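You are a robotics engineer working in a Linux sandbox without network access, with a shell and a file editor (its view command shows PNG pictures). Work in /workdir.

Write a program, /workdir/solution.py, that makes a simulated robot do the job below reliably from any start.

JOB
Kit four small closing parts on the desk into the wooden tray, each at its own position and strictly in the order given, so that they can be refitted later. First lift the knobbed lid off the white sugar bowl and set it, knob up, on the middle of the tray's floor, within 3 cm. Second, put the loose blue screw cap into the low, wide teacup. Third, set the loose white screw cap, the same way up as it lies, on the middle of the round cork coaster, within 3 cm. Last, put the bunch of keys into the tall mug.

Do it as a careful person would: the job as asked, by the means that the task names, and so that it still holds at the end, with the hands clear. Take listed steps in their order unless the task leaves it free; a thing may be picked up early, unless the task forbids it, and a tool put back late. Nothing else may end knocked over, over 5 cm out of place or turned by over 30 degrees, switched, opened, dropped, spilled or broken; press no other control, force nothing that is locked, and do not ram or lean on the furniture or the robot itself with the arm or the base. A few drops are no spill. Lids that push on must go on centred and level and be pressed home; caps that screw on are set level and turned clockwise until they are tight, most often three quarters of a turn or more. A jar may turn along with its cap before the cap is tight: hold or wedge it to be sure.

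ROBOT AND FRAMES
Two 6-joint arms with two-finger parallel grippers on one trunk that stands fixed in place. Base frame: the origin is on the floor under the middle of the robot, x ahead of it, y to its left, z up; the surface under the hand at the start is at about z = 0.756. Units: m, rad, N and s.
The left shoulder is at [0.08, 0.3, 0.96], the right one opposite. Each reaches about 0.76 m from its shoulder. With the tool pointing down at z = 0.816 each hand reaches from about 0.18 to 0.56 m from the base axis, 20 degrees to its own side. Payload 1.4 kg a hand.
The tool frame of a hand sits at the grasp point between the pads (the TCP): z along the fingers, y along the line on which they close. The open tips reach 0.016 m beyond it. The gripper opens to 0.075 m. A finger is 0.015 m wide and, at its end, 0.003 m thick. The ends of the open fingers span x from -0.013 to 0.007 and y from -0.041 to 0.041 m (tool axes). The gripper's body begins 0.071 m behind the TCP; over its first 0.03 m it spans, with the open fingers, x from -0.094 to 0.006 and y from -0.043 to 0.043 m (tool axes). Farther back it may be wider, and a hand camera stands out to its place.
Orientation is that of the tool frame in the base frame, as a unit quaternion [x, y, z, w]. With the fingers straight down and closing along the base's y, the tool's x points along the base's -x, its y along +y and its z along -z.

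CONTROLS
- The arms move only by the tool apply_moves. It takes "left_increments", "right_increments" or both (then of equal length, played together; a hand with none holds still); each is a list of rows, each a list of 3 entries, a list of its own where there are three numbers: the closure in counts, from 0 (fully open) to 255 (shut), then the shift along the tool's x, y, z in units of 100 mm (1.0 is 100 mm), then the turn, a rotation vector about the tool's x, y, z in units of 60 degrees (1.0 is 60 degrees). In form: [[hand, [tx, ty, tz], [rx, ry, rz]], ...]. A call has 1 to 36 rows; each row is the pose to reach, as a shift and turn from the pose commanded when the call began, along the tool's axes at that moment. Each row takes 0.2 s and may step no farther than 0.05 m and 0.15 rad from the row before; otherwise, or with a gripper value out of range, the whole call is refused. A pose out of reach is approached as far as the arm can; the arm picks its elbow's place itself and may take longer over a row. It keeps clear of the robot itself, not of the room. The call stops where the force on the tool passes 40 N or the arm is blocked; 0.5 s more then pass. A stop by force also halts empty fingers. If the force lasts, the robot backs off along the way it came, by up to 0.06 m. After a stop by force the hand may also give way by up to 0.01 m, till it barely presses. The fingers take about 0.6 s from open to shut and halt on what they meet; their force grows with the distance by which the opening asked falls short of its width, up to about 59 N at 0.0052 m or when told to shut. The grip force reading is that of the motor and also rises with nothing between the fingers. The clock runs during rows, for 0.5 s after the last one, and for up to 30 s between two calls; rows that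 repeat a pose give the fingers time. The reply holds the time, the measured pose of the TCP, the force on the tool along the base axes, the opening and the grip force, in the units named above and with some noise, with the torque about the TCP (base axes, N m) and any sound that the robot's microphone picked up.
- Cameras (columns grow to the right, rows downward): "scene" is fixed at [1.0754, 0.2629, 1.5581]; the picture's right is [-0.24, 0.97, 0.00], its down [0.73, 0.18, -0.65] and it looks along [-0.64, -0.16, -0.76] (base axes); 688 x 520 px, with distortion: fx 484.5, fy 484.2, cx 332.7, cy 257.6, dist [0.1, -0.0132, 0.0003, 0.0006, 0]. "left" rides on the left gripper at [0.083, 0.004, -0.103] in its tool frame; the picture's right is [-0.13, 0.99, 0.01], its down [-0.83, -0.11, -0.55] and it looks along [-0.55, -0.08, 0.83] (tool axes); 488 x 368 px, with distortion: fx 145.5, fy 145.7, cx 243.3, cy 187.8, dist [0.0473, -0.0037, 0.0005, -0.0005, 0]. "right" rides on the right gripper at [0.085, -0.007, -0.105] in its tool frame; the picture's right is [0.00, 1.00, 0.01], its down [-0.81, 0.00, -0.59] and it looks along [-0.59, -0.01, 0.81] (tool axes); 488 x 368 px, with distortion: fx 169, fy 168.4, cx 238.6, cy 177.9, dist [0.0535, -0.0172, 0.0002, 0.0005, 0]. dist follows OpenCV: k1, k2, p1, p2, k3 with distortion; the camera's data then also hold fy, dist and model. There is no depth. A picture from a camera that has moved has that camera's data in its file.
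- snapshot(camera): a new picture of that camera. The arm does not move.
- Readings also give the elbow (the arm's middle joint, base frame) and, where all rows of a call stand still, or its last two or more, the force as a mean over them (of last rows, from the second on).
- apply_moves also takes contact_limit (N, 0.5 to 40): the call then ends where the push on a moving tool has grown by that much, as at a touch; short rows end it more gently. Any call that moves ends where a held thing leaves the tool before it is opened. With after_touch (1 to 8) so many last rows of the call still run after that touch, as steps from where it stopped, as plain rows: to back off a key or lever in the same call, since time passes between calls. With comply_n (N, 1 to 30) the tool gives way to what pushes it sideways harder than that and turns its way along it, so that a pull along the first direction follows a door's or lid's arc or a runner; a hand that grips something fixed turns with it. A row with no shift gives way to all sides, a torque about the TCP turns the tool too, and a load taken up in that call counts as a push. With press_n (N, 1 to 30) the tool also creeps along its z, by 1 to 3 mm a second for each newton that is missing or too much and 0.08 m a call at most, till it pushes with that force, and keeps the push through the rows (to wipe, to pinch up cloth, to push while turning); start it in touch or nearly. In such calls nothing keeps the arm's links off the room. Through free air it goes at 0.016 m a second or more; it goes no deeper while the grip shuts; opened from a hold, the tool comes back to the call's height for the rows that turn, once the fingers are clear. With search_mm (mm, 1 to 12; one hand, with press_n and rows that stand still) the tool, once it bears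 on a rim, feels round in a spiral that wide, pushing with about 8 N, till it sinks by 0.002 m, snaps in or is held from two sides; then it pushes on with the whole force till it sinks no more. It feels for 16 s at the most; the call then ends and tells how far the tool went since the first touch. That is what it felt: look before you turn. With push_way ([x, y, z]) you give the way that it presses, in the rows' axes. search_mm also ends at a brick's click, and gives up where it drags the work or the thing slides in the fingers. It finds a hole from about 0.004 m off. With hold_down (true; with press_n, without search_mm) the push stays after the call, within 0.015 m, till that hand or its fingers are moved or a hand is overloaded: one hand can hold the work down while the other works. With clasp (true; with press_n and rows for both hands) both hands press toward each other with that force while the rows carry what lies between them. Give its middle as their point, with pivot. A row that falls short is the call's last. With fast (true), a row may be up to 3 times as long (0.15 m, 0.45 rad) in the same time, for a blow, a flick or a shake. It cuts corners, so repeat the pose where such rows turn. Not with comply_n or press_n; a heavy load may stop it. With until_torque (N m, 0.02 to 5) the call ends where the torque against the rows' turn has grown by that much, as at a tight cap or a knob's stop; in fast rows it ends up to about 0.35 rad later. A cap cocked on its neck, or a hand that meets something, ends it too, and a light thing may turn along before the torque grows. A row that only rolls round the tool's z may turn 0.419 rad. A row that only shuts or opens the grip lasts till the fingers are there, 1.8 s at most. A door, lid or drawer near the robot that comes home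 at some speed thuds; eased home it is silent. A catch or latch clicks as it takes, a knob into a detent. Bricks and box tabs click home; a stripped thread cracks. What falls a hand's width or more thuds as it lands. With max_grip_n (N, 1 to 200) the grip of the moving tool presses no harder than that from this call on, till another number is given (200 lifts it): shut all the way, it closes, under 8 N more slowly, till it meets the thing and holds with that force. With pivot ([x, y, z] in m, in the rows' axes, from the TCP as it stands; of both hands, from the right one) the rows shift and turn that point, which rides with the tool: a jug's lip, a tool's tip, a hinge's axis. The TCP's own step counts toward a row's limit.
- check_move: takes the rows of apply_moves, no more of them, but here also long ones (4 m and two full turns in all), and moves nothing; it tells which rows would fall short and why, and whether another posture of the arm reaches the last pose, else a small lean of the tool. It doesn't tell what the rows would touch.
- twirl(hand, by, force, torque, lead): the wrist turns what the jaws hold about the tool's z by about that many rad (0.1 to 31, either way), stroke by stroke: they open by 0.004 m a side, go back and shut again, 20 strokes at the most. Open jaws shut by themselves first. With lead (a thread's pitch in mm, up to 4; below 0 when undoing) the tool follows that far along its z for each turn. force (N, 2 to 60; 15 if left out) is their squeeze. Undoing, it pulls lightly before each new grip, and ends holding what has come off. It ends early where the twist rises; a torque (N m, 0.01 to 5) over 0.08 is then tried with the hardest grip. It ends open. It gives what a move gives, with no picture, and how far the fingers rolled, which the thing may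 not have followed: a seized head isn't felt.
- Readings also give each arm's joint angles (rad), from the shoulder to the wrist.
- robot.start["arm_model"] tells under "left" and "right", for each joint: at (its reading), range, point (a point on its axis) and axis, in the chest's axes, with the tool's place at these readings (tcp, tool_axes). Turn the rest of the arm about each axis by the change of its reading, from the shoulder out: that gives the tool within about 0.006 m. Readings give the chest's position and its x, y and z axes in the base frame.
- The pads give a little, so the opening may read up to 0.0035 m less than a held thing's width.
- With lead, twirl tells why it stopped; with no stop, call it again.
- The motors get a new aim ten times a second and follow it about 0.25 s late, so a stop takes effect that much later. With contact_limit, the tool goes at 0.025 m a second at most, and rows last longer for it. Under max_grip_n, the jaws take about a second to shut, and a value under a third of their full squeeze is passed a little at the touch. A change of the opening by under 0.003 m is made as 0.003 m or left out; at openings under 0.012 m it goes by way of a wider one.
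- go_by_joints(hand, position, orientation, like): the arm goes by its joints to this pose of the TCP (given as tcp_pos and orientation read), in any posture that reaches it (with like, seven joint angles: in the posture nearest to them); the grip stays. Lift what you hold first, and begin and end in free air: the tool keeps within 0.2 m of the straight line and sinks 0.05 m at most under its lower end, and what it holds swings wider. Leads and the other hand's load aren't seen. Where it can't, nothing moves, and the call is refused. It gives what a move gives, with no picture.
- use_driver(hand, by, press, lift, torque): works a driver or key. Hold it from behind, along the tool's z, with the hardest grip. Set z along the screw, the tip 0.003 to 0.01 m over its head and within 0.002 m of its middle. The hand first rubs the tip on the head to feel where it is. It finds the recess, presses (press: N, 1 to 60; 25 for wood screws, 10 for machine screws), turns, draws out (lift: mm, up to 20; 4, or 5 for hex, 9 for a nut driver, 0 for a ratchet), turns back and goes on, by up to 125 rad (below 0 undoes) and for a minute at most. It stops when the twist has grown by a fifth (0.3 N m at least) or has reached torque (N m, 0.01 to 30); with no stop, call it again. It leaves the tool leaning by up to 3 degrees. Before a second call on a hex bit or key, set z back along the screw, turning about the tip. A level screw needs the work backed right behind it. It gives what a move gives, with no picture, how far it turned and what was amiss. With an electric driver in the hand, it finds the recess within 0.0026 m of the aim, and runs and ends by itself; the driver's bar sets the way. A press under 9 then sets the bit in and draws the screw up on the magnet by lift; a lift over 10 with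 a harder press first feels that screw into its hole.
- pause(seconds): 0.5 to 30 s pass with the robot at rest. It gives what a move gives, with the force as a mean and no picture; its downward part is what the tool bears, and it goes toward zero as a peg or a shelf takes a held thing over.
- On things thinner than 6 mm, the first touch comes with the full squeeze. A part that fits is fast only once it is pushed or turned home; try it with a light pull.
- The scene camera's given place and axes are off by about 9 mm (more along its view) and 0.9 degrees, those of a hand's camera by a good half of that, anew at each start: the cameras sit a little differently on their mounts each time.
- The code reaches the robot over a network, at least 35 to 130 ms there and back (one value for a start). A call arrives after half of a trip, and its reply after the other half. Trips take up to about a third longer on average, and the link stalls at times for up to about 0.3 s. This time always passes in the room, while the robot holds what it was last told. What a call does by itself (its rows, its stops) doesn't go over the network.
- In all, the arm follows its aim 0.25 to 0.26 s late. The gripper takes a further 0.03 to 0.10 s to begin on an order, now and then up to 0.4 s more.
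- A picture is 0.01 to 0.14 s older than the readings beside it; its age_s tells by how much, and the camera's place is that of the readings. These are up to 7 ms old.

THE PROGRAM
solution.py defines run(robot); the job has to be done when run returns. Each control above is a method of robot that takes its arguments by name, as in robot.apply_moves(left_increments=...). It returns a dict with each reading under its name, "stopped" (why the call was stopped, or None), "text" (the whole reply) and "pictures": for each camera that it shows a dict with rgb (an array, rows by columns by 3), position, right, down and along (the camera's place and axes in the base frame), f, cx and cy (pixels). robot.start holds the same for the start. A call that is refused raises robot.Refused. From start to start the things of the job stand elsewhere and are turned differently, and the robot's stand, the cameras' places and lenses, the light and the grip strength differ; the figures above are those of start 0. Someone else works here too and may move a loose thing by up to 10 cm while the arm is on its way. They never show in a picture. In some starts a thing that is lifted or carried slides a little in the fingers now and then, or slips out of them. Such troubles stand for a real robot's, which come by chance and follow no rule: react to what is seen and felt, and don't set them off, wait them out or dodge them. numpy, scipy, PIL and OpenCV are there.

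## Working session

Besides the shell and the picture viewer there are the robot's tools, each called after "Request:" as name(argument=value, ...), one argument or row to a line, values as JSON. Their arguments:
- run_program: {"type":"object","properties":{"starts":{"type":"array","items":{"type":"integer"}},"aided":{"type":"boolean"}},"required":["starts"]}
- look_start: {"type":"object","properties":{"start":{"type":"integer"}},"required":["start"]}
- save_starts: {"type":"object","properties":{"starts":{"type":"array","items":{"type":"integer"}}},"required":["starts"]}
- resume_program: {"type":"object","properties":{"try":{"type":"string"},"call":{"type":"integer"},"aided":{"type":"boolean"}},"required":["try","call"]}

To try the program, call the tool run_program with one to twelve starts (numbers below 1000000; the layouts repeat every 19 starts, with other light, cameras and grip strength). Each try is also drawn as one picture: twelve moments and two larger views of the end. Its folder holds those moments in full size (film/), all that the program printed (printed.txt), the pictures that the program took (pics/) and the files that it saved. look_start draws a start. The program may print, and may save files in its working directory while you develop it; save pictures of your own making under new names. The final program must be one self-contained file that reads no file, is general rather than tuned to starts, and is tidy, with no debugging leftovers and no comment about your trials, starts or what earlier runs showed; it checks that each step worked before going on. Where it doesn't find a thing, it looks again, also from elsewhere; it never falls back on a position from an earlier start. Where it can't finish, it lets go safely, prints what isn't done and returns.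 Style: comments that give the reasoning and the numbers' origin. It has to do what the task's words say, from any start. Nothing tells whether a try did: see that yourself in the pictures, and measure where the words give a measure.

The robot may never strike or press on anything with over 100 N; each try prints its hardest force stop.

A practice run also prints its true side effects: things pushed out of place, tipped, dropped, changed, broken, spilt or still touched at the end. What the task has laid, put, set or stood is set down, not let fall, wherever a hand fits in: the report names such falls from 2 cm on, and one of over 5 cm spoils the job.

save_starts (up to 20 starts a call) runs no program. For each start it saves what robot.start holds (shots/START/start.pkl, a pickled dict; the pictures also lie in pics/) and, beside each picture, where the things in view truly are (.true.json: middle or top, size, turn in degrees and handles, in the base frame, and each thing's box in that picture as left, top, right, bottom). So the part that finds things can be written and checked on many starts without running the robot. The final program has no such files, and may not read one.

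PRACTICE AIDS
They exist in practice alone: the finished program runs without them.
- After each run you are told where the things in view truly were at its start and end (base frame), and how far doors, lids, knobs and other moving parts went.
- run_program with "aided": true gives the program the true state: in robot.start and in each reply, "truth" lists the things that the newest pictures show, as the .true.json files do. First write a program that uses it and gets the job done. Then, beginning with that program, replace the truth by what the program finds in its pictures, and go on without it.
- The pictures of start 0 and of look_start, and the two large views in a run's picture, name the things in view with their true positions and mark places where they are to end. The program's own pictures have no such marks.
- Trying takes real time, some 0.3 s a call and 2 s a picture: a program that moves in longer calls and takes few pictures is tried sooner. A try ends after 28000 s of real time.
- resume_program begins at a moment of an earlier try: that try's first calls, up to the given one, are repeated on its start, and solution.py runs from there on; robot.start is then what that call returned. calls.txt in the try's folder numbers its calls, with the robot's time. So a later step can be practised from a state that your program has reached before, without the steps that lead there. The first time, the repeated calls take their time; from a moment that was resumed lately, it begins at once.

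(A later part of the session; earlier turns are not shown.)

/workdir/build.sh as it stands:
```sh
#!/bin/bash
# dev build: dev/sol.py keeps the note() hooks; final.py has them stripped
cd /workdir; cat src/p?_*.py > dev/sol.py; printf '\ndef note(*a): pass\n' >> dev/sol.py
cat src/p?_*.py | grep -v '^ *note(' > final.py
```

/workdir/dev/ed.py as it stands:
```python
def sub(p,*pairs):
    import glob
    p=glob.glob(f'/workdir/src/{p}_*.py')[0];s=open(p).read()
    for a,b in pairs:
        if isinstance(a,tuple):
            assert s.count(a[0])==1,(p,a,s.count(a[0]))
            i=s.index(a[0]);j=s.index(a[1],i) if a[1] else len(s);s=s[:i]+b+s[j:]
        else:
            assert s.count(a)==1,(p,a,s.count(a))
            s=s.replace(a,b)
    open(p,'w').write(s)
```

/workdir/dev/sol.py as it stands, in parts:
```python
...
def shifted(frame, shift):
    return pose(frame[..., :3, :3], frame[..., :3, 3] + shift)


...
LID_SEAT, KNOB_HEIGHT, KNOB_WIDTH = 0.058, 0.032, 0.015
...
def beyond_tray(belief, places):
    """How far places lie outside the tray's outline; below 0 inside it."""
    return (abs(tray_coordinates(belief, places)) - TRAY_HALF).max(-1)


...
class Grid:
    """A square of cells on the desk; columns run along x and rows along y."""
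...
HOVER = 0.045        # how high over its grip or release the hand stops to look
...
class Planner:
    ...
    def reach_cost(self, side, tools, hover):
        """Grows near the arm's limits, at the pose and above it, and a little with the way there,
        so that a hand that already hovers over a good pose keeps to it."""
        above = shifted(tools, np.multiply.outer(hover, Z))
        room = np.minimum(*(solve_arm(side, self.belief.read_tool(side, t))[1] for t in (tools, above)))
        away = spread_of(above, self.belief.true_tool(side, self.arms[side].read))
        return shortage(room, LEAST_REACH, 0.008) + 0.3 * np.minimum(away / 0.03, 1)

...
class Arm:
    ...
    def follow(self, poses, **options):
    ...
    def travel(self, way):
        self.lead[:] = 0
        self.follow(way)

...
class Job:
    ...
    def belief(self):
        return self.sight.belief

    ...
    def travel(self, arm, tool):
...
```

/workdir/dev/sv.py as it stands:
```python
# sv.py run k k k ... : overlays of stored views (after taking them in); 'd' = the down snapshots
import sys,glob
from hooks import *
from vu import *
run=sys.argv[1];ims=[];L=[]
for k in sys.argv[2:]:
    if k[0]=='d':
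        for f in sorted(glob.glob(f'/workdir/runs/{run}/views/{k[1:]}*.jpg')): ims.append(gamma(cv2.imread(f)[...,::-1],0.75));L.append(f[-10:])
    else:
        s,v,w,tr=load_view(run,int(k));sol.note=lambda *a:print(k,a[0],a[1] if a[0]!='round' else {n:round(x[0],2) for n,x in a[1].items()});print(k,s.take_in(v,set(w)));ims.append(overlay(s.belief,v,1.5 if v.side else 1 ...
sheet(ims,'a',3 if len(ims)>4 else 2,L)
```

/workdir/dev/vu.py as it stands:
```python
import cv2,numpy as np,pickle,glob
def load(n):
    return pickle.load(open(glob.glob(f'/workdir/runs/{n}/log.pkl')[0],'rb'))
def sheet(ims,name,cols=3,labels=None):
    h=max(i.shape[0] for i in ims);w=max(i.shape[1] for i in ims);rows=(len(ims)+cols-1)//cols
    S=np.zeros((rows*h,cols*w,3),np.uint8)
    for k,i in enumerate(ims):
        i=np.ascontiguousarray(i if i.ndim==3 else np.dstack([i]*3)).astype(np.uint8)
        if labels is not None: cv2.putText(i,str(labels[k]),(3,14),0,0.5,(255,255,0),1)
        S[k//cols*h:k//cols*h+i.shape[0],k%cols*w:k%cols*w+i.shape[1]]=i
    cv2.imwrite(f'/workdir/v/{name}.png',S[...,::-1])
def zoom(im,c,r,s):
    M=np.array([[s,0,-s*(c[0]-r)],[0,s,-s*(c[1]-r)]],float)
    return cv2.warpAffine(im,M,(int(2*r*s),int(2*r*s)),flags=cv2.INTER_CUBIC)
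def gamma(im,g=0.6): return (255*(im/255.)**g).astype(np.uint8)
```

View /workdir/v/a.png

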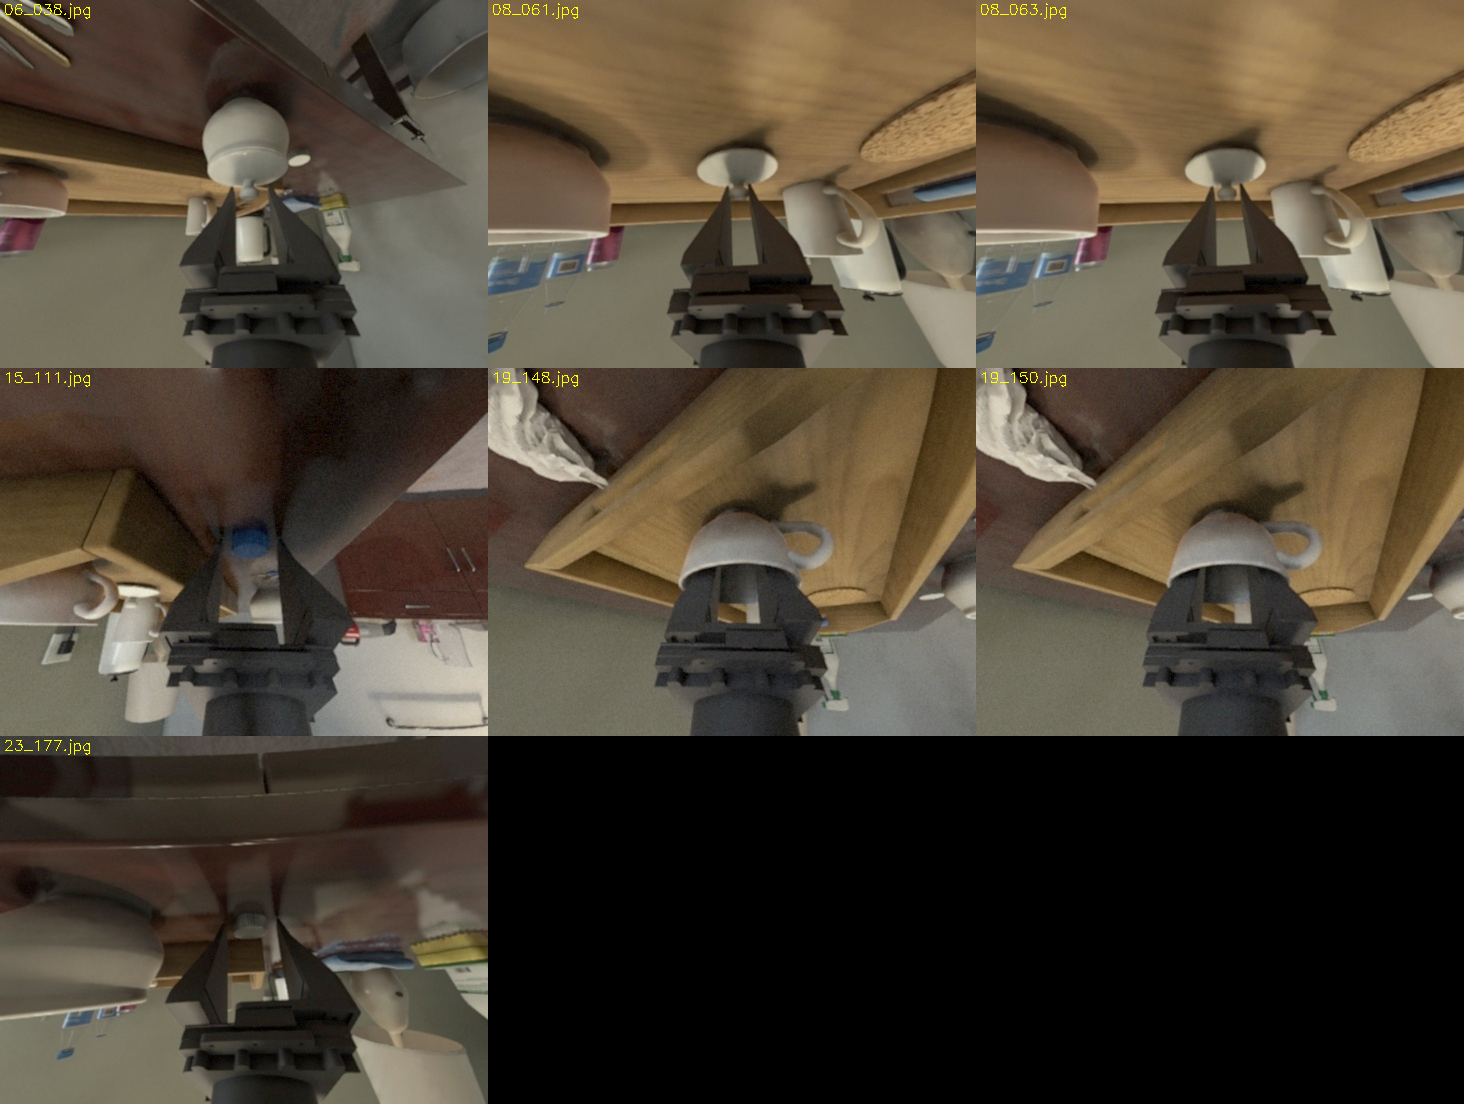

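```bash
cd /workdir; grep -A2 -B1 DOWN runs/007_start0/log.txt | cut -c1-170; cd dev; python3 sv.py 007_start0 20 24 25 27
```

```text
  38   stage 0 [-1.0, 0.2, -0.3]
  38 DOWN lid lean 36 head -6 at [482.7, 267.9, 848.7] desk [752.9]
  40    mv l 4 t35.5 at [478.5, 268.8, 847.4] lag [-1.6, 10.0, -2.6, -2.1, -1.7, -4.6] gap 0.0184 F [-1.4, 1.0, 3.0] 
  42    mv l 7 t37.5 at [472.0, 268.4, 880.8] lag [-2.9, -25.4, -2.7, 4.4, -1.3, 10.0] gap 0.0184 F [0.2, 1.0, -4.8] 
--
  60   stage 0 [-0.8, 1.1, -0.8]
  60 DOWN lid lean 36 head -26 at [596.6, 40.1, 799.3] desk [753.7]
  63    mv l 4 t52.9 at [592.1, 38.1, 800.8] lag [3.0, 14.5, -1.6, -3.0, -1.2, -8.3] gap 0.0255 F [-0.4, 0.2, -0.5] 
  63 DOWN lid lean 37 head -26 at [597.0, 40.5, 799.9] desk [753.7]
  65    mv l 7 t55.0 at [587.1, 39.6, 828.4] lag [-12.0, -14.1, 0.0, 2.0, -2.7, 12.1] gap 0.0255 F [-0.9, 1.0, -3.2] 
  68    mv l 20 t59.6 at [284.9, 298.5, 1021.0] lag [-5.9, 12.9, -0.8, -4.9, 1.5, -1.0] gap 0.0255 F [3.4, -1.4, 3.8] 
--
 111   stage 0 [-0.4, 0.3, -2.6]
 111 DOWN blue cap lean 28 head 42 at [343.3, 66.7, 772.4] desk [754.7]
 114    mv r 4 t98.3 at [343.1, 63.7, 771.0] lag [-18.1, 13.9, 0.4, -2.5, -3.9, -10.8] gap 0.0315 F [-1.0, -0.7, 2.6] 
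 117    mv r 7 t100.3 at [338.0, 56.7, 799.6] lag [15.7, -10.5, -0.0, 2.6, 3.1, 8.6] gap 0.0319 F [-1.1, 0.6, -2.6] 
--
 147   stage 0 [-0.2, -0.9, -1.5]
 147 DOWN blue cap lean 20 head 15 at [492.1, -49.5, 795.5] desk [754.5]
 150    mv r 4 t122.0 at [487.6, -52.5, 795.1] lag [-4.2, 5.3, 3.8, -1.0, -0.7, -4.8] gap 0.0382 F [-0.5, 0.7, 1.5] 
 150 DOWN blue cap lean 20 head 15 at [492.1, -49.8, 795.4] desk [754.5]
 154    mv r 10 t124.6 at [484.2, -54.7, 851.8] lag [9.8, -17.1, -0.4, 2.4, 1.5, 10.5] gap 0.0386 F [-4.2, -2.3, -2.7] 
 158    mv r 17 t128.6 at [282.5, -299.8, 1020.6] lag [6.2, -5.2, -1.2, -2.5, -0.2, -0.6] gap 0.0386 F [5.2, 0.8, 3.7] 
--
 176   stage 0 [0.6, -0.2, -2.1]
 176 DOWN white cap lean 32 head -36 at [576.9, 344.9, 770.8] desk [753.5]
 180    mv l 4 t146.4 at [572.2, 342.3, 768.5] lag [4.5, 15.7, -2.3, -3.1, -1.6, -11.8] gap 0.0317 F [3.2, 1.3, 3.6] 
 183    mv l 7 t148.4 at [565.2, 340.3, 795.3] lag [7.0, -17.5, -1.1, 3.9, 0.4, 9.4] gap 0.0317 F [1.1, 0.0, -2.5] 
20 round {}
20 {'bowl', 'mug', 'white cap', 'tray', 'lid', 'teacup'}
24 coaster 0.36276618
24 {'bowl', 'mug', 'tray', 'lid', 'teacup'}
25 coaster 0.19391997
25 {'lid', 'mug', 'tray'}
27 coaster 0.6227452
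27 {'bowl', 'tray', 'coaster', 'lid', 'teacup'}
```

View /workdir/v/a.png

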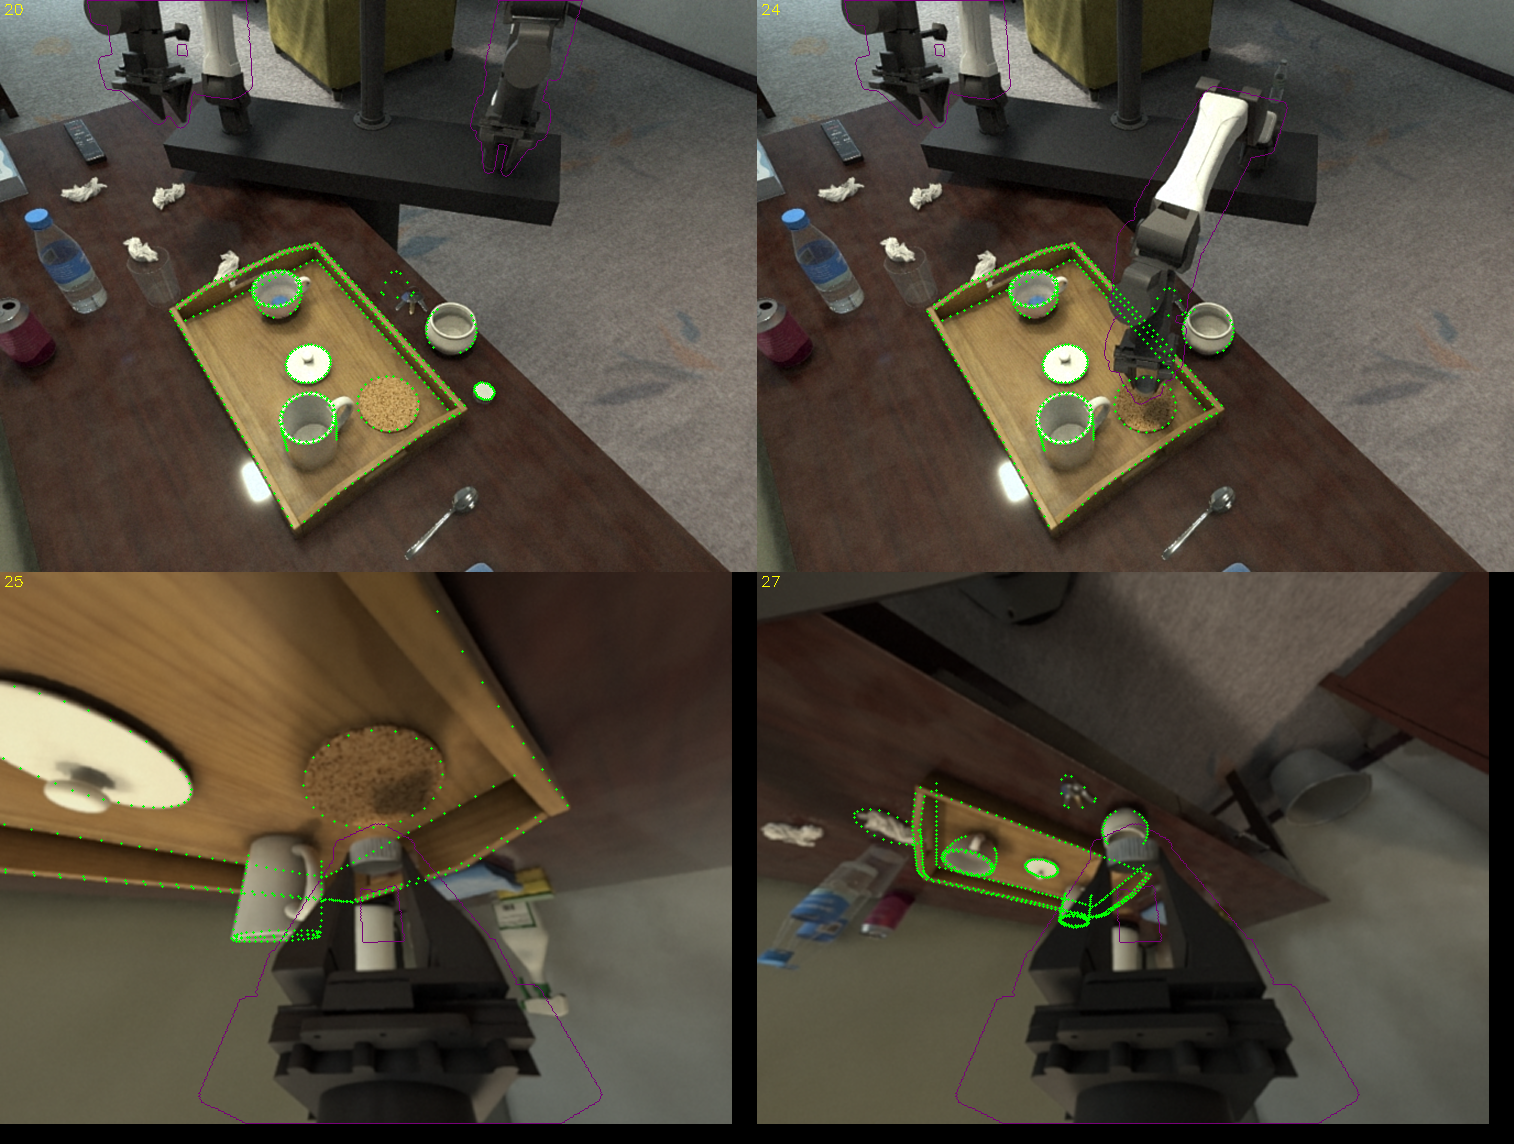

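```bash
cd /workdir; grep -B12 -E 'DOWN (blue|white)' runs/007_start0/log.txt | cut -c1-150 | sed -n '1,13p;31,50p'
```

```text
 106    mv r 1 t90.2 at [342.2, 64.0, 794.3] lag [-3.4, 2.7, -2.4, -0.4, -1.2, -8.1] gap 0.05 F [-1.9, -3.3, 0.9] 
 106    mv r 1 t90.9 at [341.6, 62.9, 789.4] lag [-4.4, 4.8, -2.1, -0.6, -2.2, -7.1] gap 0.05 F [0.6, 0.7, 1.9] 
 107    mv r 1 t91.8 at [341.3, 60.3, 787.6] lag [0.1, 2.2, 1.1, -0.4, -0.6, -4.3] gap 0.05 F [-2.0, -3.0, 2.8] 
 107   stage 22.0 [0.1, 1.6, 2.8]
 108    mv r 1 t92.6 at [342.0, 63.5, 780.6] lag [-2.8, 3.5, 0.9, -1.0, -2.2, -5.5] gap 0.05 F [-0.1, -1.0, 1.5] 
 109    mv r 1 t93.4 at [341.4, 61.0, 778.6] lag [-4.2, 5.5, 3.0, -0.9, -1.3, -4.8] gap 0.05 F [-0.7, 0.1, 1.5] 
 109   stage 11.0 [0.0, 0.9, 0.8]
 109    mv r 1 t94.2 at [341.5, 61.3, 774.0] lag [-7.8, 8.3, 4.7, -1.0, -1.6, -6.2] gap 0.05 F [-0.2, 0.6, 2.2] 
 109   stage 5.0 [-0.1, 0.6, -0.6]
 110    mv r 1 t94.9 at [341.3, 61.8, 771.0] lag [-7.8, 8.3, 4.7, -0.8, -2.1, -8.2] gap 0.05 F [0.5, -0.8, 5.0] 
 111    mv r 1 t95.7 at [341.8, 61.6, 771.0] lag [-12.2, 9.5, 1.6, -1.2, -1.8, -10.8] gap 0.05 F [-3.5, -4.4, 6.2] 
 111   stage 0 [-0.4, 0.3, -2.6]
 111 DOWN blue cap lean 28 head 42 at [343.3, 66.7, 772.4] desk [754.7]
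 172    mv l 1 t138.8 at [570.7, 340.1, 805.1] lag [-6.3, 14.6, 1.5, -3.2, 1.1, -6.4] gap 0.0505 F [-5.3, -0.9, 1.3] 
 172   stage 40.0 [0.6, 1.2, 1.1]
 173    mv l 1 t139.6 at [570.9, 342.9, 789.0] lag [-3.3, 13.1, 3.0, -2.8, -0.5, -7.2] gap 0.0505 F [0.0, -0.1, 2.6] 
 173    mv l 1 t140.5 at [571.5, 340.2, 788.0] lag [2.6, 12.8, 3.0, -3.0, 0.6, -7.0] gap 0.0505 F [1.6, 0.9, 1.1] 
 173   stage 22.0 [-0.2, 1.1, 0.2]
 174    mv l 1 t141.3 at [571.2, 341.3, 778.0] lag [-1.1, 13.9, 2.1, -2.7, -0.5, -8.0] gap 0.0505 F [1.6, 0.2, 2.3] 
 174   stage 11.0 [0.1, 0.0, -0.8]
 175    mv l 1 t142.0 at [570.8, 341.0, 771.7] lag [0.2, 11.5, 2.7, -2.3, -0.2, -7.7] gap 0.0505 F [-1.1, 0.0, 1.8] 
 175   stage 5.0 [0.5, 0.3, -0.5]
 176    mv l 1 t142.8 at [570.7, 341.4, 768.4] lag [0.2, 11.5, 2.7, -2.2, -0.6, -9.4] gap 0.0503 F [-0.1, -1.0, 3.4] 
 176    mv l 1 t143.6 at [570.7, 341.5, 768.3] lag [4.0, 9.2, -0.0, -1.6, -0.8, -11.6] gap 0.0503 F [-3.9, 0.5, 3.4] 
 176   stage 0 [0.6, -0.2, -2.1]
 176 DOWN white cap lean 32 head -36 at [576.9, 344.9, 770.8] desk [753.5]
```

```bash
cd /workdir/dev; python3 - <<'E'
from ed import sub
sub('p1',
(('FINGER = np.array','FINGER_OUTER_EDGE'),'''FINGER = np.array([[-0.072, 0.003, -0.058], [-0.011, 0.000, 0.016],
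                   [-0.072, 0.020, -0.058], [-0.011, 0.003, 0.016],
                   [0.008, 0.003, -0.058], [0.0075, 0.000, 0.016],
                   [0.008, 0.023, -0.058], [0.0075, 0.003, 0.016]])
'''))
sub('p2',('LID_SEAT, KNOB_HEIGHT, KNOB_WIDTH = 0.058, 0.032, 0.015','LID_SEAT, KNOB_WIDTH = 0.058, 0.019'))
sub('p5',('(0.0235, 0.037)','(0.022, 0.037)'),
('''        # The fingers' ends lie flat at a lean of 22 degrees.
        costs = (self.reach_cost(side, tools, HOVER) + (lean - np.radians(22)) ** 2
''','''        # A leaning finger stands on its corner, so the lower the part, the less of it the pad meets.
        costs = (self.reach_cost(side, tools, HOVER) + lean ** 2 * 0.008 / np.ptp(part.band)
'''))
sub('p4',
('''    shown &= cv2.erode(((green > 1.1''','''    shown &= beyond_tray(belief, grid.places) < 0
    shown &= cv2.erode(((green > 1.1'''),
('Grid(belief["tray"], 0.4, 0.002)','Grid(belief["tray"], 0.3, 0.002)'),
('np.sqrt(rgb[..., 1:].mean(2))','np.cbrt(rgb[..., 1:].mean(2))'),('speckle[shown], 0.4','speckle[shown], 0.35'),
('''    return grid.places[cell] if score[cell] > 0.45 else None
''','''    if score[cell] > 0.5:
        return grid.places[cell]
    # A glimpse past the hand is enough to tell that it still lies where it did.
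    if score[cell] > 0.15 and "coaster" in belief.found:
        if norm(grid.places[cell] - belief["coaster"][:2]) < 0.012:
            return belief["coaster"][:2]
    return None
'''),
('TRAY_FLOOR * (beyond_tray(self.belief, place) < 0))','TRAY_FLOOR)'))
sub('p6',('[0.05, 0.012]','[0.05, 0.016]'),
('''        way = [shifted(self.commanded, h * Z) for h in np.arange(0.008, height + 0.008, 0.008)]
        self.follow([self.commanded] + [p''','''        way = [shifted(self.read, h * Z) for h in np.arange(0.008, height + 0.008, 0.008)]
        self.travel([self.read] + [p'''))
E
../build.sh; python3 sv.py 007_start0 21 24 25 27 | grep 'coaster 0'; rm SNAP
```

```text
21 coaster 0.7850901
24 coaster 0.49446136
25 coaster 0.35720605
27 coaster 0.099708125
```

Request:
run_program(
  starts=[0,1,2,7],
  aided=true,
)

```text
start 0: the program ran to its end; ended at 213 s after 167 calls; force stops 0; side effects: none; picture: runs/008_start0/film.png
truly, at the start (base frame, m): sugar bowl lid middle [0.479, 0.268, 0.832], turned 44.0 degrees; wooden tray middle [0.593, 0.041, 0.787], turned -132.0 degrees; bottle cap middle [0.34, 0.068, 0.763], turned 143.0 degrees; teacup middle [0.477, -0.043, 0.796], turned 138.0 degrees; bottle cap middle [0.573, 0.34, 0.763], turned 136.0 degrees; coaster middle [0.634, 0.192, 0.768], turned 138.0 degrees; bunch of keys middle [0.362, 0.151, 0.759], turned 9.0 degrees; mug middle [0.718, 0.103, 0.812], turned 138.0 degrees; sugar bowl middle [0.479, 0.268, 0.788], turned 150.0 degrees; used glass middle [0.499, -0.287, 0.806], turned 170.0 degrees; crumpled tissue middle [0.409, -0.382, 0.767]; crumpled tissue middle [0.427, -0.183, 0.769]; leftover water bottle middle [0.544, -0.415, 0.862], turned -120.0 degrees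; bottle cap middle [0.544, -0.415, 0.965], turned -120.0 degrees; crumpled tissue middle [0.232, -0.417, 0.767]; empty drink can middle [0.673, -0.431, 0.818], turned -94.0 degrees
truly, at the end (base frame, m): sugar bowl lid middle [0.594, 0.041, 0.783], turned 24.0 degrees; wooden tray middle [0.593, 0.041, 0.787], turned -132.0 degrees; bottle cap middle [0.483, -0.053, 0.779], turned 96.0 degrees; teacup middle [0.477, -0.044, 0.796], turned 136.0 degrees; bottle cap middle [0.638, 0.194, 0.778], turned 171.0 degrees; coaster middle [0.634, 0.192, 0.768], turned 138.0 degrees; bunch of keys middle [0.729, 0.1, 0.798], turned -146.0 degrees; mug middle [0.718, 0.103, 0.812], turned 138.0 degrees; crumpled tissue middle [0.232, -0.417, 0.767]; bottle cap middle [0.544, -0.415, 0.965], turned -120.0 degrees; crumpled tissue middle [0.409, -0.382, 0.767]; sugar bowl middle [0.478, 0.269, 0.788], turned 151.0 degrees; crumpled tissue middle [0.427, -0.183, 0.769]; used glass middle [0.499, -0.287, 0.806], turned 170.0 degrees; leftover water bottle middle [0.544, -0.415, 0.862], turned -120.0 degrees; crumpled tissue middle [0.267, -0.602, 0.767]
truly, parts that move: desk left drawer slides from 0 (shut) to 350 (open) mm: 0 at the start, 0 to 0 on the way, 0 at the end
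Setback: no hand can take the keys to the mug.
Setback: no hand can take the keys to the mug.
Setback: no hand can take the keys to the mug.
Setback: no hand can take the keys to the mug.
Setback: no hand can take the keys to the mug.
Not done: the keys into the mug.

start 1: the program ran to its end; ended at 229 s after 182 calls; force stops 1, the hardest at 40 N; side effects: none; picture: runs/008_start1/film.png
truly, at the start (base frame, m): sugar bowl lid middle [0.405, -0.042, 0.844], turned 37.0 degrees; wooden tray middle [0.645, 0.017, 0.799], turned -50.0 degrees; bottle cap middle [0.569, -0.243, 0.775], turned -139.0 degrees; teacup middle [0.71, -0.111, 0.808], turned -140.0 degrees; bottle cap middle [0.328, 0.055, 0.775], turned -136.0 degrees; coaster middle [0.502, 0.081, 0.78], turned -140.0 degrees; bunch of keys middle [0.491, -0.17, 0.771], turned 89.0 degrees; mug middle [0.602, 0.151, 0.824], turned -140.0 degrees; blue cleaning cloth middle [0.375, 0.397, 0.779], its own corners [[0.39, 0.494, 0.771], [0.38, 0.49, 0.776], [0.361, 0.496, 0.778], [0.391, 0.491, 0.785]], 29% lying open; teaspoon middle [0.52, 0.284, 0.775], turned -138.0 degrees; desk left drawer middle [0.251, 0.338, 0.665], slid to 0.0 (shut 0.0, open 0.35); sugar bowl middle [0.405, -0.042, 0.8], turned -158.0 degrees; kettle middle [0.584, 0.53, 0.882], turned 130.0 degrees; sponge middle [0.225, 0.525, 0.784]; kettle lid middle [0.601, 0.508, 0.982], turned to -0.0 degrees (shut 0.0, open 82.0); kettle base middle [0.604, 0.506, 0.779], turned 130.0 degrees
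truly, at the end (base frame, m): sugar bowl lid middle [0.641, 0.012, 0.795], turned 73.0 degrees; wooden tray middle [0.645, 0.017, 0.799], turned -50.0 degrees; bottle cap middle [0.721, -0.101, 0.791], turned -136.0 degrees; teacup middle [0.71, -0.111, 0.808], turned -140.0 degrees; bottle cap middle [0.504, 0.078, 0.79], turned -143.0 degrees; coaster middle [0.501, 0.08, 0.78], turned -140.0 degrees; bunch of keys middle [0.622, 0.16, 0.809], turned 82.0 degrees; mug middle [0.602, 0.151, 0.824], turned -140.0 degrees; blue cleaning cloth middle [0.375, 0.397, 0.779], its own corners [[0.39, 0.494, 0.771], [0.38, 0.49, 0.776], [0.361, 0.496, 0.778], [0.391, 0.491, 0.785]], 29% lying open; sponge middle [0.225, 0.525, 0.784]; teaspoon middle [0.52, 0.284, 0.775], turned -138.0 degrees; desk left drawer middle [0.251, 0.338, 0.665], slid to 0.0 (shut 0.0, open 0.35); spray bottle middle [0.152, 0.602, 0.903], turned -89.0 degrees; sugar bowl middle [0.403, -0.041, 0.8], turned -160.0 degrees; spray bottle trigger middle [0.152, 0.638, 0.993], turned to -0.0 degrees (shut 0.0, open 20.0); kettle lid middle [0.601, 0.508, 0.982], turned to -0.0 degrees (shut 0.0, open 82.0)
truly, parts that move: desk left drawer slides from 0 (shut) to 350 (open) mm: 0 at the start, 0 to 0 on the way, 0 at the end; kettle lid turns from 0 (shut) to 82 (open) degrees: -0 at the start, -0 to -0 on the way, -0 at the end; spray bottle trigger turns from 0 (shut) to 20 (open) degrees: -0 at the start, -0 to -0 on the way, -0 at the end
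Setback: the right arm was stopped: stopped in row 1 (right hand): the force on the tool passed its limit at 40 N (the readings are from after the stop); the commanded pose is now the measured one.
All four parts are kitted.

start 2: the program ran to its end; ended at 322 s after 244 calls; force stops 0; side effects: keys was dropped, not set down; picture: runs/008_start2/film.png
truly, at the start (base frame, m): sugar bowl lid middle [0.49, 0.083, 0.834], turned 1.0 degrees; wooden tray middle [0.706, -0.019, 0.789], turned -91.0 degrees; bottle cap middle [0.49, -0.156, 0.765], turned 174.0 degrees; teacup middle [0.672, -0.159, 0.798], turned 179.0 degrees; bottle cap middle [0.495, 0.211, 0.765], turned 178.0 degrees; coaster middle [0.638, 0.122, 0.77], turned 179.0 degrees; bunch of keys middle [0.491, -0.031, 0.762], turned 8.0 degrees; mug middle [0.76, 0.11, 0.815], turned 179.0 degrees; sugar bowl middle [0.49, 0.083, 0.791], turned 173.0 degrees; crumpled tissue middle [0.726, -0.297, 0.771]; teaspoon middle [0.756, 0.26, 0.765], turned 168.0 degrees; desk left drawer middle [0.615, 0.481, 0.656], slid to 0.0 (shut 0.0, open 0.35); blue cleaning cloth middle [0.747, 0.445, 0.77], its own corners [[0.821, 0.509, 0.761], [0.812, 0.512, 0.767], [0.802, 0.529, 0.768], [0.821, 0.506, 0.776]], 29% lying open; sponge middle [0.715, 0.596, 0.774]
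truly, at the end (base frame, m): sugar bowl lid middle [0.704, -0.005, 0.785], turned -17.0 degrees; wooden tray middle [0.706, -0.019, 0.789], turned -91.0 degrees; bottle cap middle [0.688, -0.158, 0.781], turned 166.0 degrees; teacup middle [0.672, -0.159, 0.798], turned 179.0 degrees; bottle cap middle [0.64, 0.12, 0.78], turned 172.0 degrees; coaster middle [0.638, 0.122, 0.77], turned 179.0 degrees; bunch of keys middle [0.214, 0.047, 0.049], turned 144.0 degrees; mug middle [0.76, 0.11, 0.815], turned 179.0 degrees; sugar bowl middle [0.488, 0.083, 0.791], turned 172.0 degrees
truly, parts that move: desk left drawer slides from 0 (shut) to 350 (open) mm: 0 at the start, 0 to 0 on the way, 0 at the end
Setback: the fingers missed the keys.
Setback: the fingers met something over the keys.
Setback: the fingers missed the keys.
Setback: the fingers missed the keys.
Setback: the fingers missed the keys.
Setback: the left arm was stopped: stopped in row 9 (left hand): the held thing left the tool; the commanded pose is now the measured one.
Not done: the keys into the mug.

start 7: the program ran to its end; ended at 433 s after 247 calls; force stops 0; side effects: teacup tipped; keys on the floor; teacup was pushed out of place; keys was dropped, not set down; picture: runs/008_start7/film.png
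truly, at the start (base frame, m): sugar bowl lid middle [0.529, 0.182, 0.835], turned 134.0 degrees; wooden tray middle [0.627, -0.045, 0.79], turned -136.0 degrees; bottle cap middle [0.369, 0.001, 0.766], turned 129.0 degrees; teacup middle [0.503, -0.118, 0.799], turned 134.0 degrees; bottle cap middle [0.625, 0.258, 0.766], turned 133.0 degrees; coaster middle [0.68, 0.103, 0.771], turned 134.0 degrees; bunch of keys middle [0.448, 0.118, 0.763], turned -171.0 degrees; mug middle [0.757, 0.007, 0.816], turned 134.0 degrees; crumpled tissue middle [0.442, -0.253, 0.772]; used glass middle [0.513, -0.361, 0.809], turned 149.0 degrees; crumpled tissue middle [0.407, -0.45, 0.771]; sugar bowl middle [0.529, 0.182, 0.792], turned 134.0 degrees; leftover water bottle middle [0.559, -0.493, 0.866], turned -131.0 degrees; crumpled tissue middle [0.228, -0.469, 0.771]; bottle cap middle [0.559, -0.493, 0.969], turned -131.0 degrees; empty water bottle middle [0.464, -0.624, 0.866], turned -162.0 degrees
truly, at the end (base frame, m): sugar bowl lid middle [0.632, -0.057, 0.786], turned 154.0 degrees; wooden tray middle [0.627, -0.045, 0.79], turned -136.0 degrees; bottle cap middle [0.462, -0.119, 0.787], turned 49.0 degrees; teacup middle [0.464, -0.111, 0.799], turned 118.0 degrees; bottle cap middle [0.669, 0.107, 0.781], turned 168.0 degrees; coaster middle [0.68, 0.103, 0.771], turned 134.0 degrees; mug middle [0.757, 0.007, 0.816], turned 134.0 degrees; crumpled tissue middle [0.442, -0.253, 0.772]; crumpled tissue middle [0.228, -0.469, 0.771]; crumpled tissue middle [0.407, -0.45, 0.771]; used glass middle [0.513, -0.361, 0.809], turned 149.0 degrees; bottle cap middle [0.559, -0.493, 0.969], turned -131.0 degrees; sugar bowl middle [0.529, 0.181, 0.792], turned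 134.0 degrees; leftover water bottle middle [0.559, -0.493, 0.866], turned -131.0 degrees; empty water bottle middle [0.464, -0.624, 0.866], turned -162.0 degrees; crumpled tissue middle [0.247, -0.658, 0.771]
truly, parts that move: desk left drawer slides from 0 (shut) to 350 (open) mm: 0 at the start, 0 to 0 on the way, 0 at the end
Setback: the fingers missed the keys.
Setback: the fingers missed the keys.
Setback: the keys can't be found.
Setback: the keys can't be found.
Setback: the keys can't be found.
Setback: the keys can't be found.
Not done: the keys into the mug.
```

```bash
cd /workdir; cat > dev/lg.sh <<'E'
#!/bin/bash
# lg.sh run 'from-pattern' nlines [all]
f=$(ls -d /workdir/runs/$1 | tail -1)/log.txt
sed -n "/$2/,\$p" $f | ( [ -n "$4" ] && cat || grep -v -E ' mv .*\] $|stage [0-9]+\.|  round|  coaster' ) | sed -E "s/\('J'.*//; s/np.float64//; s/array//; s/([0-9]\.[0-9]{3})[0-9]+/\1/g; s/, /,/g; s/ +/ /g" | cut -c1-170 | head -$3
E
chmod +x dev/lg.sh; dev/lg.sh 008_start0 'GRIP keys' 26; echo; dev/lg.sh 008_start1 'GRIP keys' 60 all | grep -v stage| sed -n '1,40p'
```

```text
 196 GRIP keys ('left',1.01,'lean 4 head 12 at [362.7,149.9,770.1]',63.0)
 200 keys 0.719 [([0.367,0.151]),(0.244),False]
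 200 VIEW 26 scene miss seen bo ke li mu te tr wh desk [753.6] {'keys': [368.0,151.3,0.0]} 
 201 keys 0.781 [([0.366,0.152]),(0.139),False]
 201 VIEW 27 left miss seen ke te tr desk [753.3] {'keys': [367.0,152.3,0.0]} 
 208 stage 0 [-0.2,-0.7,-3.2]
 208 DOWN keys lean 4 head 8 at [361.7,150.9,771.0] desk [753.3]
 212 RELEASE keys (0.58,'lean 68 head -17 at [720.9,96.1,868.8]',42.2)
 219 VIEW 28 scene miss seen bo mu te tr wh desk [753.3] {'mug': [739.2,91.2,8.8]} 
 219 VIEW 29 left miss seen mu tr desk [753.0] {'mug': [739.7,91.2,8.8]} 
 220 RELEASE keys (0.35,'lean 68 head -17 at [721.5,96.2,868.5]',42.1)
 232 stage 0 [0.4,0.3,0.8]
 232 DOWN keys lean 68 head -17 at [721.0,95.9,867.8] desk [753.0]
 234 DOWN keys lean 68 head -17 at [720.1,95.6,866.4] desk [753.0]
 243 keys 0.653 [([0.668,0.120]),(5.445),False]
 243 VIEW 30 scene miss seen bo ke li mu te tr wh desk [753.0] {'keys': [668.1,120.6,8.8],'mug': [739.7,91.1,8.8]} 
 243 off keys 0.077
 243 GRIP keys None
 246 keys 0.648 [([0.668,0.120]),(5.445),False]
 246 VIEW 31 scene miss seen bo co ke li mu te tr wh desk [753.0] 
 246 off keys 0.077
 246 GRIP keys None
 248 keys 0.653 [([0.668,0.120]),(5.445),False]
 248 VIEW 32 scene miss seen bo co ke li mu te tr wh desk [753.0] 
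 248 off keys 0.077
 249 GRIP keys None

 183 GRIP keys ('right',1.09,'lean 8 head 92 at [485.3,-177.3,785.1]',63.0)
 187 mv r 14 t161.6 at [492.8,-178.2,834.4] lag [4.5,1.5,11.6,1.6,3.0,-3.3] gap 0.062 F [-10.0,-3.4,-0.7] 
 188 keys 0.343 [([ 0.541,-0.236]),(2.792),True]
 191 keys 0.591 [([0.438,0.381]),(2.513),False]
 191 VIEW 26 scene miss {'keys'} seen bo li mu te tr wh desk [768.2] {} 
 194 keys 0.745 [([ 0.482,-0.171]),(1.570),False]
 194 VIEW 27 right miss seen bo ke te tr desk [768.0] {'keys': [482.8,-171.2,0.0]} 
 195 mv r 1 t165.8 at [494.2,-176.9,837.6] lag [3.0,12.4,-7.8,-0.3,1.7,-3.2] gap 0.062 F [-4.8,-1.9,0.2] 
 195 mv r 1 t166.7 at [494.6,-174.9,834.6] lag [6.3,6.9,-0.9,-1.0,1.5,-3.4] gap 0.062 F [0.1,-0.3,0.3] 
 196 mv r 1 t167.4 at [497.0,-174.5,829.4] lag [3.5,18.2,-0.3,-3.4,1.1,-8.1] gap 0.062 F [0.2,0.0,0.8] 
 196 mv r 1 t168.2 at [492.4,-175.8,821.4] lag [6.6,13.0,2.3,-1.8,1.7,-5.1] gap 0.062 F [1.2,-1.1,1.0] 
 197 mv r 1 t168.9 at [495.3,-174.4,808.5] lag [6.9,13.5,5.3,-3.2,1.0,-7.1] gap 0.062 F [-0.3,0.6,1.6] 
 198 mv r 1 t169.7 at [493.2,-175.3,804.3] lag [2.9,10.0,2.5,-2.5,1.1,-5.0] gap 0.062 F [0.9,0.7,1.2] 
 198 mv r 1 t170.5 at [492.9,-174.9,803.2] lag [0.4,7.9,-0.3,-1.5,0.9,-1.7] gap 0.062 F [6.7,2.1,-0.4] 
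 199 mv r 1 t171.3 at [494.9,-174.2,800.2] lag [-5.0,14.3,-2.7,-2.5,-0.1,-6.4] gap 0.062 F [-4.6,-1.7,2.1] 
 200 mv r 1 t172.0 at [493.9,-175.0,794.9] lag [-6.1,13.4,0.2,-2.5,-0.3,-5.9] gap 0.062 F [-0.6,-0.5,1.6] 
 200 mv r 1 t172.8 at [494.6,-174.7,790.4] lag [-7.5,14.8,0.3,-3.2,-0.6,-7.4] gap 0.062 F [1.2,-0.9,1.9] 
 201 mv r 1 t173.5 at [494.1,-174.8,786.6] lag [-7.2,15.2,3.3,-3.3,-0.9,-9.5] gap 0.062 F [-0.3,0.3,3.4] 
 201 mv r 1 t174.3 at [494.1,-174.9,786.5] lag [-6.9,15.7,6.2,-3.5,-1.2,-11.6] gap 0.062 F [-2.0,-0.7,2.7] 
 201 DOWN keys lean 8 head 90 at [484.3,-177.0,784.9] desk [768.0]
 202 mv r 4 t175.2 at [499.7,-175.3,790.9] lag [0.0,0.0,0.0,0.0,0.0,0.0] gap 0.009 F [-3.5,-1.4,2.1] {'stopped': 'stopped in row 1 (right hand): the force on the tool pas
 204 mv r 2 t177.2 at [500.2,-175.9,791.8] lag [-0.0,2.7,3.0,-0.5,0.6,-0.9] gap 0.021 F [0.2,0.2,-0.2] {'stops so far': '1,the hardest at 40 N'}
 205 mv r 7 t179.3 at [493.9,-177.6,826.1] lag [9.9,-35.3,-1.8,6.3,1.7,13.7] gap 0.021 F [-1.6,-1.3,-3.3] {'stops so far': '1,the hardest at 40 N'}
 209 mv r 20 t183.9 at [281.8,-299.0,1020.4] lag [-0.7,-19.3,-10.2,-1.8,-1.0,-0.4] gap 0.021 F [2.4,0.4,3.3] {'stops so far': '1,the hardest at 40 N'}
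 210 coaster 0.683 [0.490 0.080]
 210 keys 0.786 [([ 0.489,-0.160]),(0.907),False]
 210 VIEW 28 scene miss seen bo co ke li mu te tr wh desk [768.0] 
 210 off keys 0.343
 212 GRIP keys ('right',1.03,'lean 8 head 52 at [487.1,-165.8,784.9]',63.0)
 216 mv r 13 t188.9 at [490.8,-165.8,831.4] lag [6.3,-16.4,9.4,6.3,2.2,-0.2] gap 0.062 F [-8.7,-3.4,-0.2] {'stops so far': '1,the hardest at 40 N'}
 217 keys 0.442 [([ 0.527,-0.175]),(4.118),False]
 219 keys 0.591 [([0.439,0.381]),(2.548),False]
 219 VIEW 29 scene miss {'keys'} seen bo li mu te tr wh desk [768.0] {} 
 222 keys 0.715 [([ 0.488,-0.160]),(0.907),False]
 222 VIEW 30 right miss seen bo ke li tr desk [767.9] {'keys': [488.8,-160.2,0.0]} 
 223 mv r 1 t192.9 at [491.8,-162.5,831.5] lag [4.2,-6.4,0.8,4.4,-1.4,-0.1] gap 0.062 F [-3.8,-1.1,0.9] {'stops so far': '1,the hardest at 40 N'}
 223 mv r 1 t193.7 at [496.0,-164.9,830.7] lag [8.5,-12.8,1.6,4.5,-0.5,0.6] gap 0.062 F [-7.4,-2.1,-0.2] {'stops so far': '1,the hardest at 40 N'}
 224 mv r 1 t194.4 at [497.7,-163.6,829.1] lag [6.5,-11.1,2.6,3.0,-0.8,2.9] gap 0.062 F [4.1,1.4,0.7] {'stops so far': '1,the hardest at 40 N'}
 224 mv r 1 t195.3 at [495.6,-164.9,823.2] lag [3.7,-12.1,3.4,3.5,0.2,4.0] gap 0.062 F [7.9,3.2,0.7] {'stops so far': '1,the hardest at 40 N'}
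 225 mv r 1 t196.0 at [494.6,-165.0,824.0] lag [4.6,-20.0,-0.4,5.1,1.2,4.4] gap 0.062 F [-7.2,-1.7,-0.2] {'stops so far': '1,the hardest at 40 N'}
```

```bash
cd /workdir; dev/lg.sh 008_start2 'GRIP keys' 70 | grep -v 'VIEW\|off'; grep -A1 'DOWN keys' runs/008_start[27]/log.txt | grep -o 'gap [0-9.]*'; echo;  dev/lg.sh 008_start7 'RELEASE lid' 75 | grep -v 'stage'
```

```text
 185 GRIP keys ('left',1.49,'lean 24 head 10 at [477.9,-37.3,777.5]',63.0)
 190 keys 0.640 [([ 0.483,-0.035]),(0.244),False]
 192 keys 0.683 [([ 0.482,-0.034]),(0.139),False]
 200 stage 0 [-0.8,1.0,-2.1]
 200 DOWN keys lean 24 head 8 at [477.7,-38.1,777.0] desk [759.3]
 209 keys 0.781 [([ 0.484,-0.039]),(6.003),False]
 210 GRIP keys ('left',1.28,'lean 20 head -16 at [479.0,-39.6,776.8]',63.0)
 215 keys 0.662 [([ 0.483,-0.040]),(6.073),False]
 216 keys 0.684 [([ 0.483,-0.038]),(5.934),False]
 230 keys 0.785 [([ 0.484,-0.039]),(6.003),False]
 231 GRIP keys ('left',1.28,'lean 20 head -16 at [479.0,-39.6,776.7]',63.0)
 237 keys 0.688 [([ 0.483,-0.040]),(6.073),False]
 238 keys 0.675 [([ 0.483,-0.038]),(5.934),False]
 246 stage 0 [-0.2,0.2,-2.9]
 246 DOWN keys lean 20 head -20 at [478.2,-38.5,777.5] desk [759.1]
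 255 keys 0.795 [([ 0.483,-0.043]),(5.654),False]
 256 GRIP keys ('left',1.24,'lean 20 head -36 at [478.4,-41.7,776.6]',63.0)
 261 keys 0.762 [([ 0.482,-0.043]),(5.654),False]
 263 keys 0.695 [([ 0.482,-0.043]),(5.550),False]
 270 stage 0 [0.7,-0.4,-2.4]
 270 DOWN keys lean 20 head -42 at [477.0,-40.8,777.0] desk [759.0]
 279 keys 0.791 [([ 0.484,-0.048]),(5.270),False]
 280 GRIP keys ('left',1.33,'lean 20 head -58 at [480.6,-44.9,776.6]',63.0)
 284 keys 0.789 [([ 0.484,-0.048]),(5.270),False]
 286 keys 0.704 [([ 0.483,-0.047]),(5.166),False]
 292 stage 0 [0.3,0.3,-2.5]
 292 DOWN keys lean 20 head -64 at [479.8,-43.8,777.0] desk [758.9]
 301 keys 0.809 [([ 0.482,-0.050]),(4.921),False]
 302 GRIP keys ('left',1.57,'lean 20 head -78 at [480.3,-45.7,776.5]',63.0)
 306 keys 0.812 [([ 0.481,-0.050]),(4.921),False]
 308 keys 0.743 [([ 0.481,-0.049]),(4.817),False]
 315 stage 0 [-1.8,1.6,-3.8]
 315 DOWN keys lean 21 head -84 at [481.7,-46.1,778.2] desk [758.9]
 319 RELEASE keys (0.55,'lean 76 head -15 at [753.9,110.9,873.7]',43.3)
 323 mv l 19 t316.4 at [564.9,-22.9,910.4] lag [0.0,0.0,0.0,0.0,0.0,0.0] gap 0.0 F [0.3,-0.7,0.2] {'stopped': 'stopped in row 9 (left hand): the held thing left the tool;
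gap 0.0
gap 0.0
gap 0.0
gap 0.0
gap 0.0494
gap 0.0
gap 0.0

 46 RELEASE lid (1.58,'lean 55 head 69 at [629.7,-65.3,803.6]',45.0)
 50 VIEW 7 scene miss seen bl bo mu tr wh desk [760.0] {'tray': [627.1,-44.1,-0.1]} 
 51 VIEW 8 right miss seen tr desk [758.8] {'tray': [625.8,-44.4,-0.0]} 
 52 RELEASE lid (1.36,'lean 55 head 69 at [628.5,-65.6,802.4]',45.0)
 62 DOWN lid lean 55 head 69 at [628.8,-64.7,801.6] desk [758.8]
 63 DOWN lid lean 55 head 69 at [630.0,-65.2,800.5] desk [758.8]
 73 keys 0.706 [([0.444,0.115]),(3.246),False]
 73 VIEW 9 scene miss seen bl bo co ke li mu te tr wh desk [758.8] 
 73 off lid 0.013
 75 keys 0.695 [([0.444,0.115]),(3.246),False]
 75 VIEW 10 scene miss seen bl bo co ke li mu te tr wh desk [758.8] 
 75 off blue cap 0.191
 83 GRIP blue cap ('right',0.83,'lean 16 head 42 at [363.6,-3.8,778.2]',50.1)
 92 VIEW 11 scene miss seen bl bo li mu te tr wh desk [758.7] {'blue cap': [367.3,-0.5,-0.0]} 
 93 VIEW 12 right miss seen bl li mu tr desk [759.2] {'blue cap': [366.7,0.3,-0.1]} 
 99 DOWN blue cap lean 16 head 42 at [363.5,-2.9,779.3] desk [759.2]
 104 RELEASE blue cap (0.45,'lean 16 head 21 at [504.9,-129.0,799.4]',68.1)
 109 VIEW 13 scene miss seen bo li mu te tr wh desk [759.2] {'teacup': [510.0,-127.0,8.6]} 
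 110 VIEW 14 right miss seen bo te tr wh desk [759.2] {'teacup': [510.0,-127.2,8.6]} 
 110 RELEASE blue cap (0.19,'lean 16 head 21 at [504.8,-129.2,799.5]',68.0)
 122 DOWN blue cap lean 16 head 21 at [504.7,-129.6,797.5] desk [759.2]
 124 DOWN blue cap lean 16 head 21 at [505.8,-128.8,798.0] desk [759.2]
 133 VIEW 15 scene miss {'blue cap','teacup'} seen bo li mu tr wh desk [759.2] {} 
 134 keys 0.693 [([0.443,0.116]),(3.246),False]
 134 VIEW 16 scene miss {'teacup'} seen bo co ke li mu tr wh desk [759.2] 
 134 off white cap 0.165
 135 GRIP white cap ('left',1.79,'lean 44 head -30 at [615.3,263.1,777.9]',50.3)
 147 MOUNT left [-4.2,0.3,3.7,-2.3,1.6,-4.2]
 148 VIEW 17 left miss seen bo li tr wh desk [758.3] {} 
 148 VIEW 18 left miss seen li mu tr desk [758.5] {} 
 148 VIEW 19 left miss seen bo li tr wh desk [758.6] {} 
 151 VIEW 20 scene miss seen bo li mu tr wh desk [758.6] {'white cap': [622.3,258.5,-0.0]} 
 152 VIEW 21 left miss seen bo tr wh desk [757.5] {'white cap': [622.2,258.6,-0.0]} 
 159 DOWN white cap lean 44 head -30 at [616.7,262.3,775.9] desk [757.5]
 163 RELEASE white cap (1.03,'lean 44 head 5 at [658.6,107.4,790.1]',45.0)
 168 VIEW 22 scene miss seen bo co li mu tr desk [757.5] {'coaster': [677.9,104.8,8.8]} 
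 169 VIEW 23 left miss seen co li mu tr desk [757.6] {'coaster': [677.9,104.8,8.8]} 
 169 RELEASE white cap (0.82,'lean 44 head 5 at [659.2,108.0,790.3]',45.0)
 182 DOWN white cap lean 44 head 5 at [660.7,107.7,790.6] desk [757.6]
 183 DOWN white cap lean 44 head 5 at [660.5,108.2,789.8] desk [757.6]
 190 keys 0.685 [([0.444,0.115]),(3.246),False]
 190 VIEW 24 scene miss {'teacup'} seen bo co ke li mu tr wh desk [757.6] 
 190 off white cap 0.011
 192 keys 0.697 [([0.444,0.115]),(3.246),False]
 192 VIEW 25 scene miss {'teacup'} seen bo co ke li mu tr wh desk [757.6] 
 192 off keys 0.345
 193 GRIP keys ('left',1.78,'lean 16 head 6 at [445.8,117.1,775.0]',63.0)
 197 keys 0.629 [([0.444,0.116]),(3.281),False]
 200 keys 0.628 [([0.444,0.116]),(3.281),False]
 200 VIEW 26 scene miss {'keys'} seen bo li mu tr wh desk [757.6] {} 
 203 keys 0.693 [([0.445,0.118]),(3.385),False]
 203 VIEW 27 left miss seen bo ke li tr wh desk [757.3] {'keys': [445.7,118.7,0.0]} 
 210 DOWN keys lean 16 head 14 at [446.2,120.7,777.0] desk [757.3]
 218 keys 0.695 [([0.460,0.108]),(3.001),False]
 218 VIEW 28 scene miss {'teacup'} seen bo co ke li mu tr wh desk [757.3] 
 218 off keys 0.328
 219 GRIP keys ('left',2.43,'lean 24 head -8 at [461.8,109.9,774.9]',55.0)
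 223 keys 0.590 [([0.459,0.109]),(3.036),False]
 226 keys 0.603 [([0.698,0.015]),(5.759),False]
 226 VIEW 29 scene miss {'keys'} seen bo li mu tr wh desk [757.3] {} 
 228 keys 0.674 [([0.459,0.111]),(3.141),False]
 228 VIEW 30 left miss seen bo ke tr wh desk [757.3] {'keys': [459.7,111.7,0.0]} 
 236 DOWN keys lean 24 head -0 at [460.7,112.9,776.8] desk [757.3]
 238 mv l 4 t212.1 at [468.1,116.1,777.7] lag [-23.2,21.9,-8.7,-5.7,-4.8,-12.3] gap 0.0 F [-1.6,0.7,5.9] {'heard': 'thud'}
 246 keys 0.302 [([0.380,0.152]),(1.815),True]
 248 keys 0.598 [([0.698,0.015]),(5.759),False]
 248 VIEW 31 scene miss {'teacup','keys'} seen bo co li mu tr wh desk [757.3] 
 256 keys 0.392 [([0.429,0.170]),(0.628),False]
```

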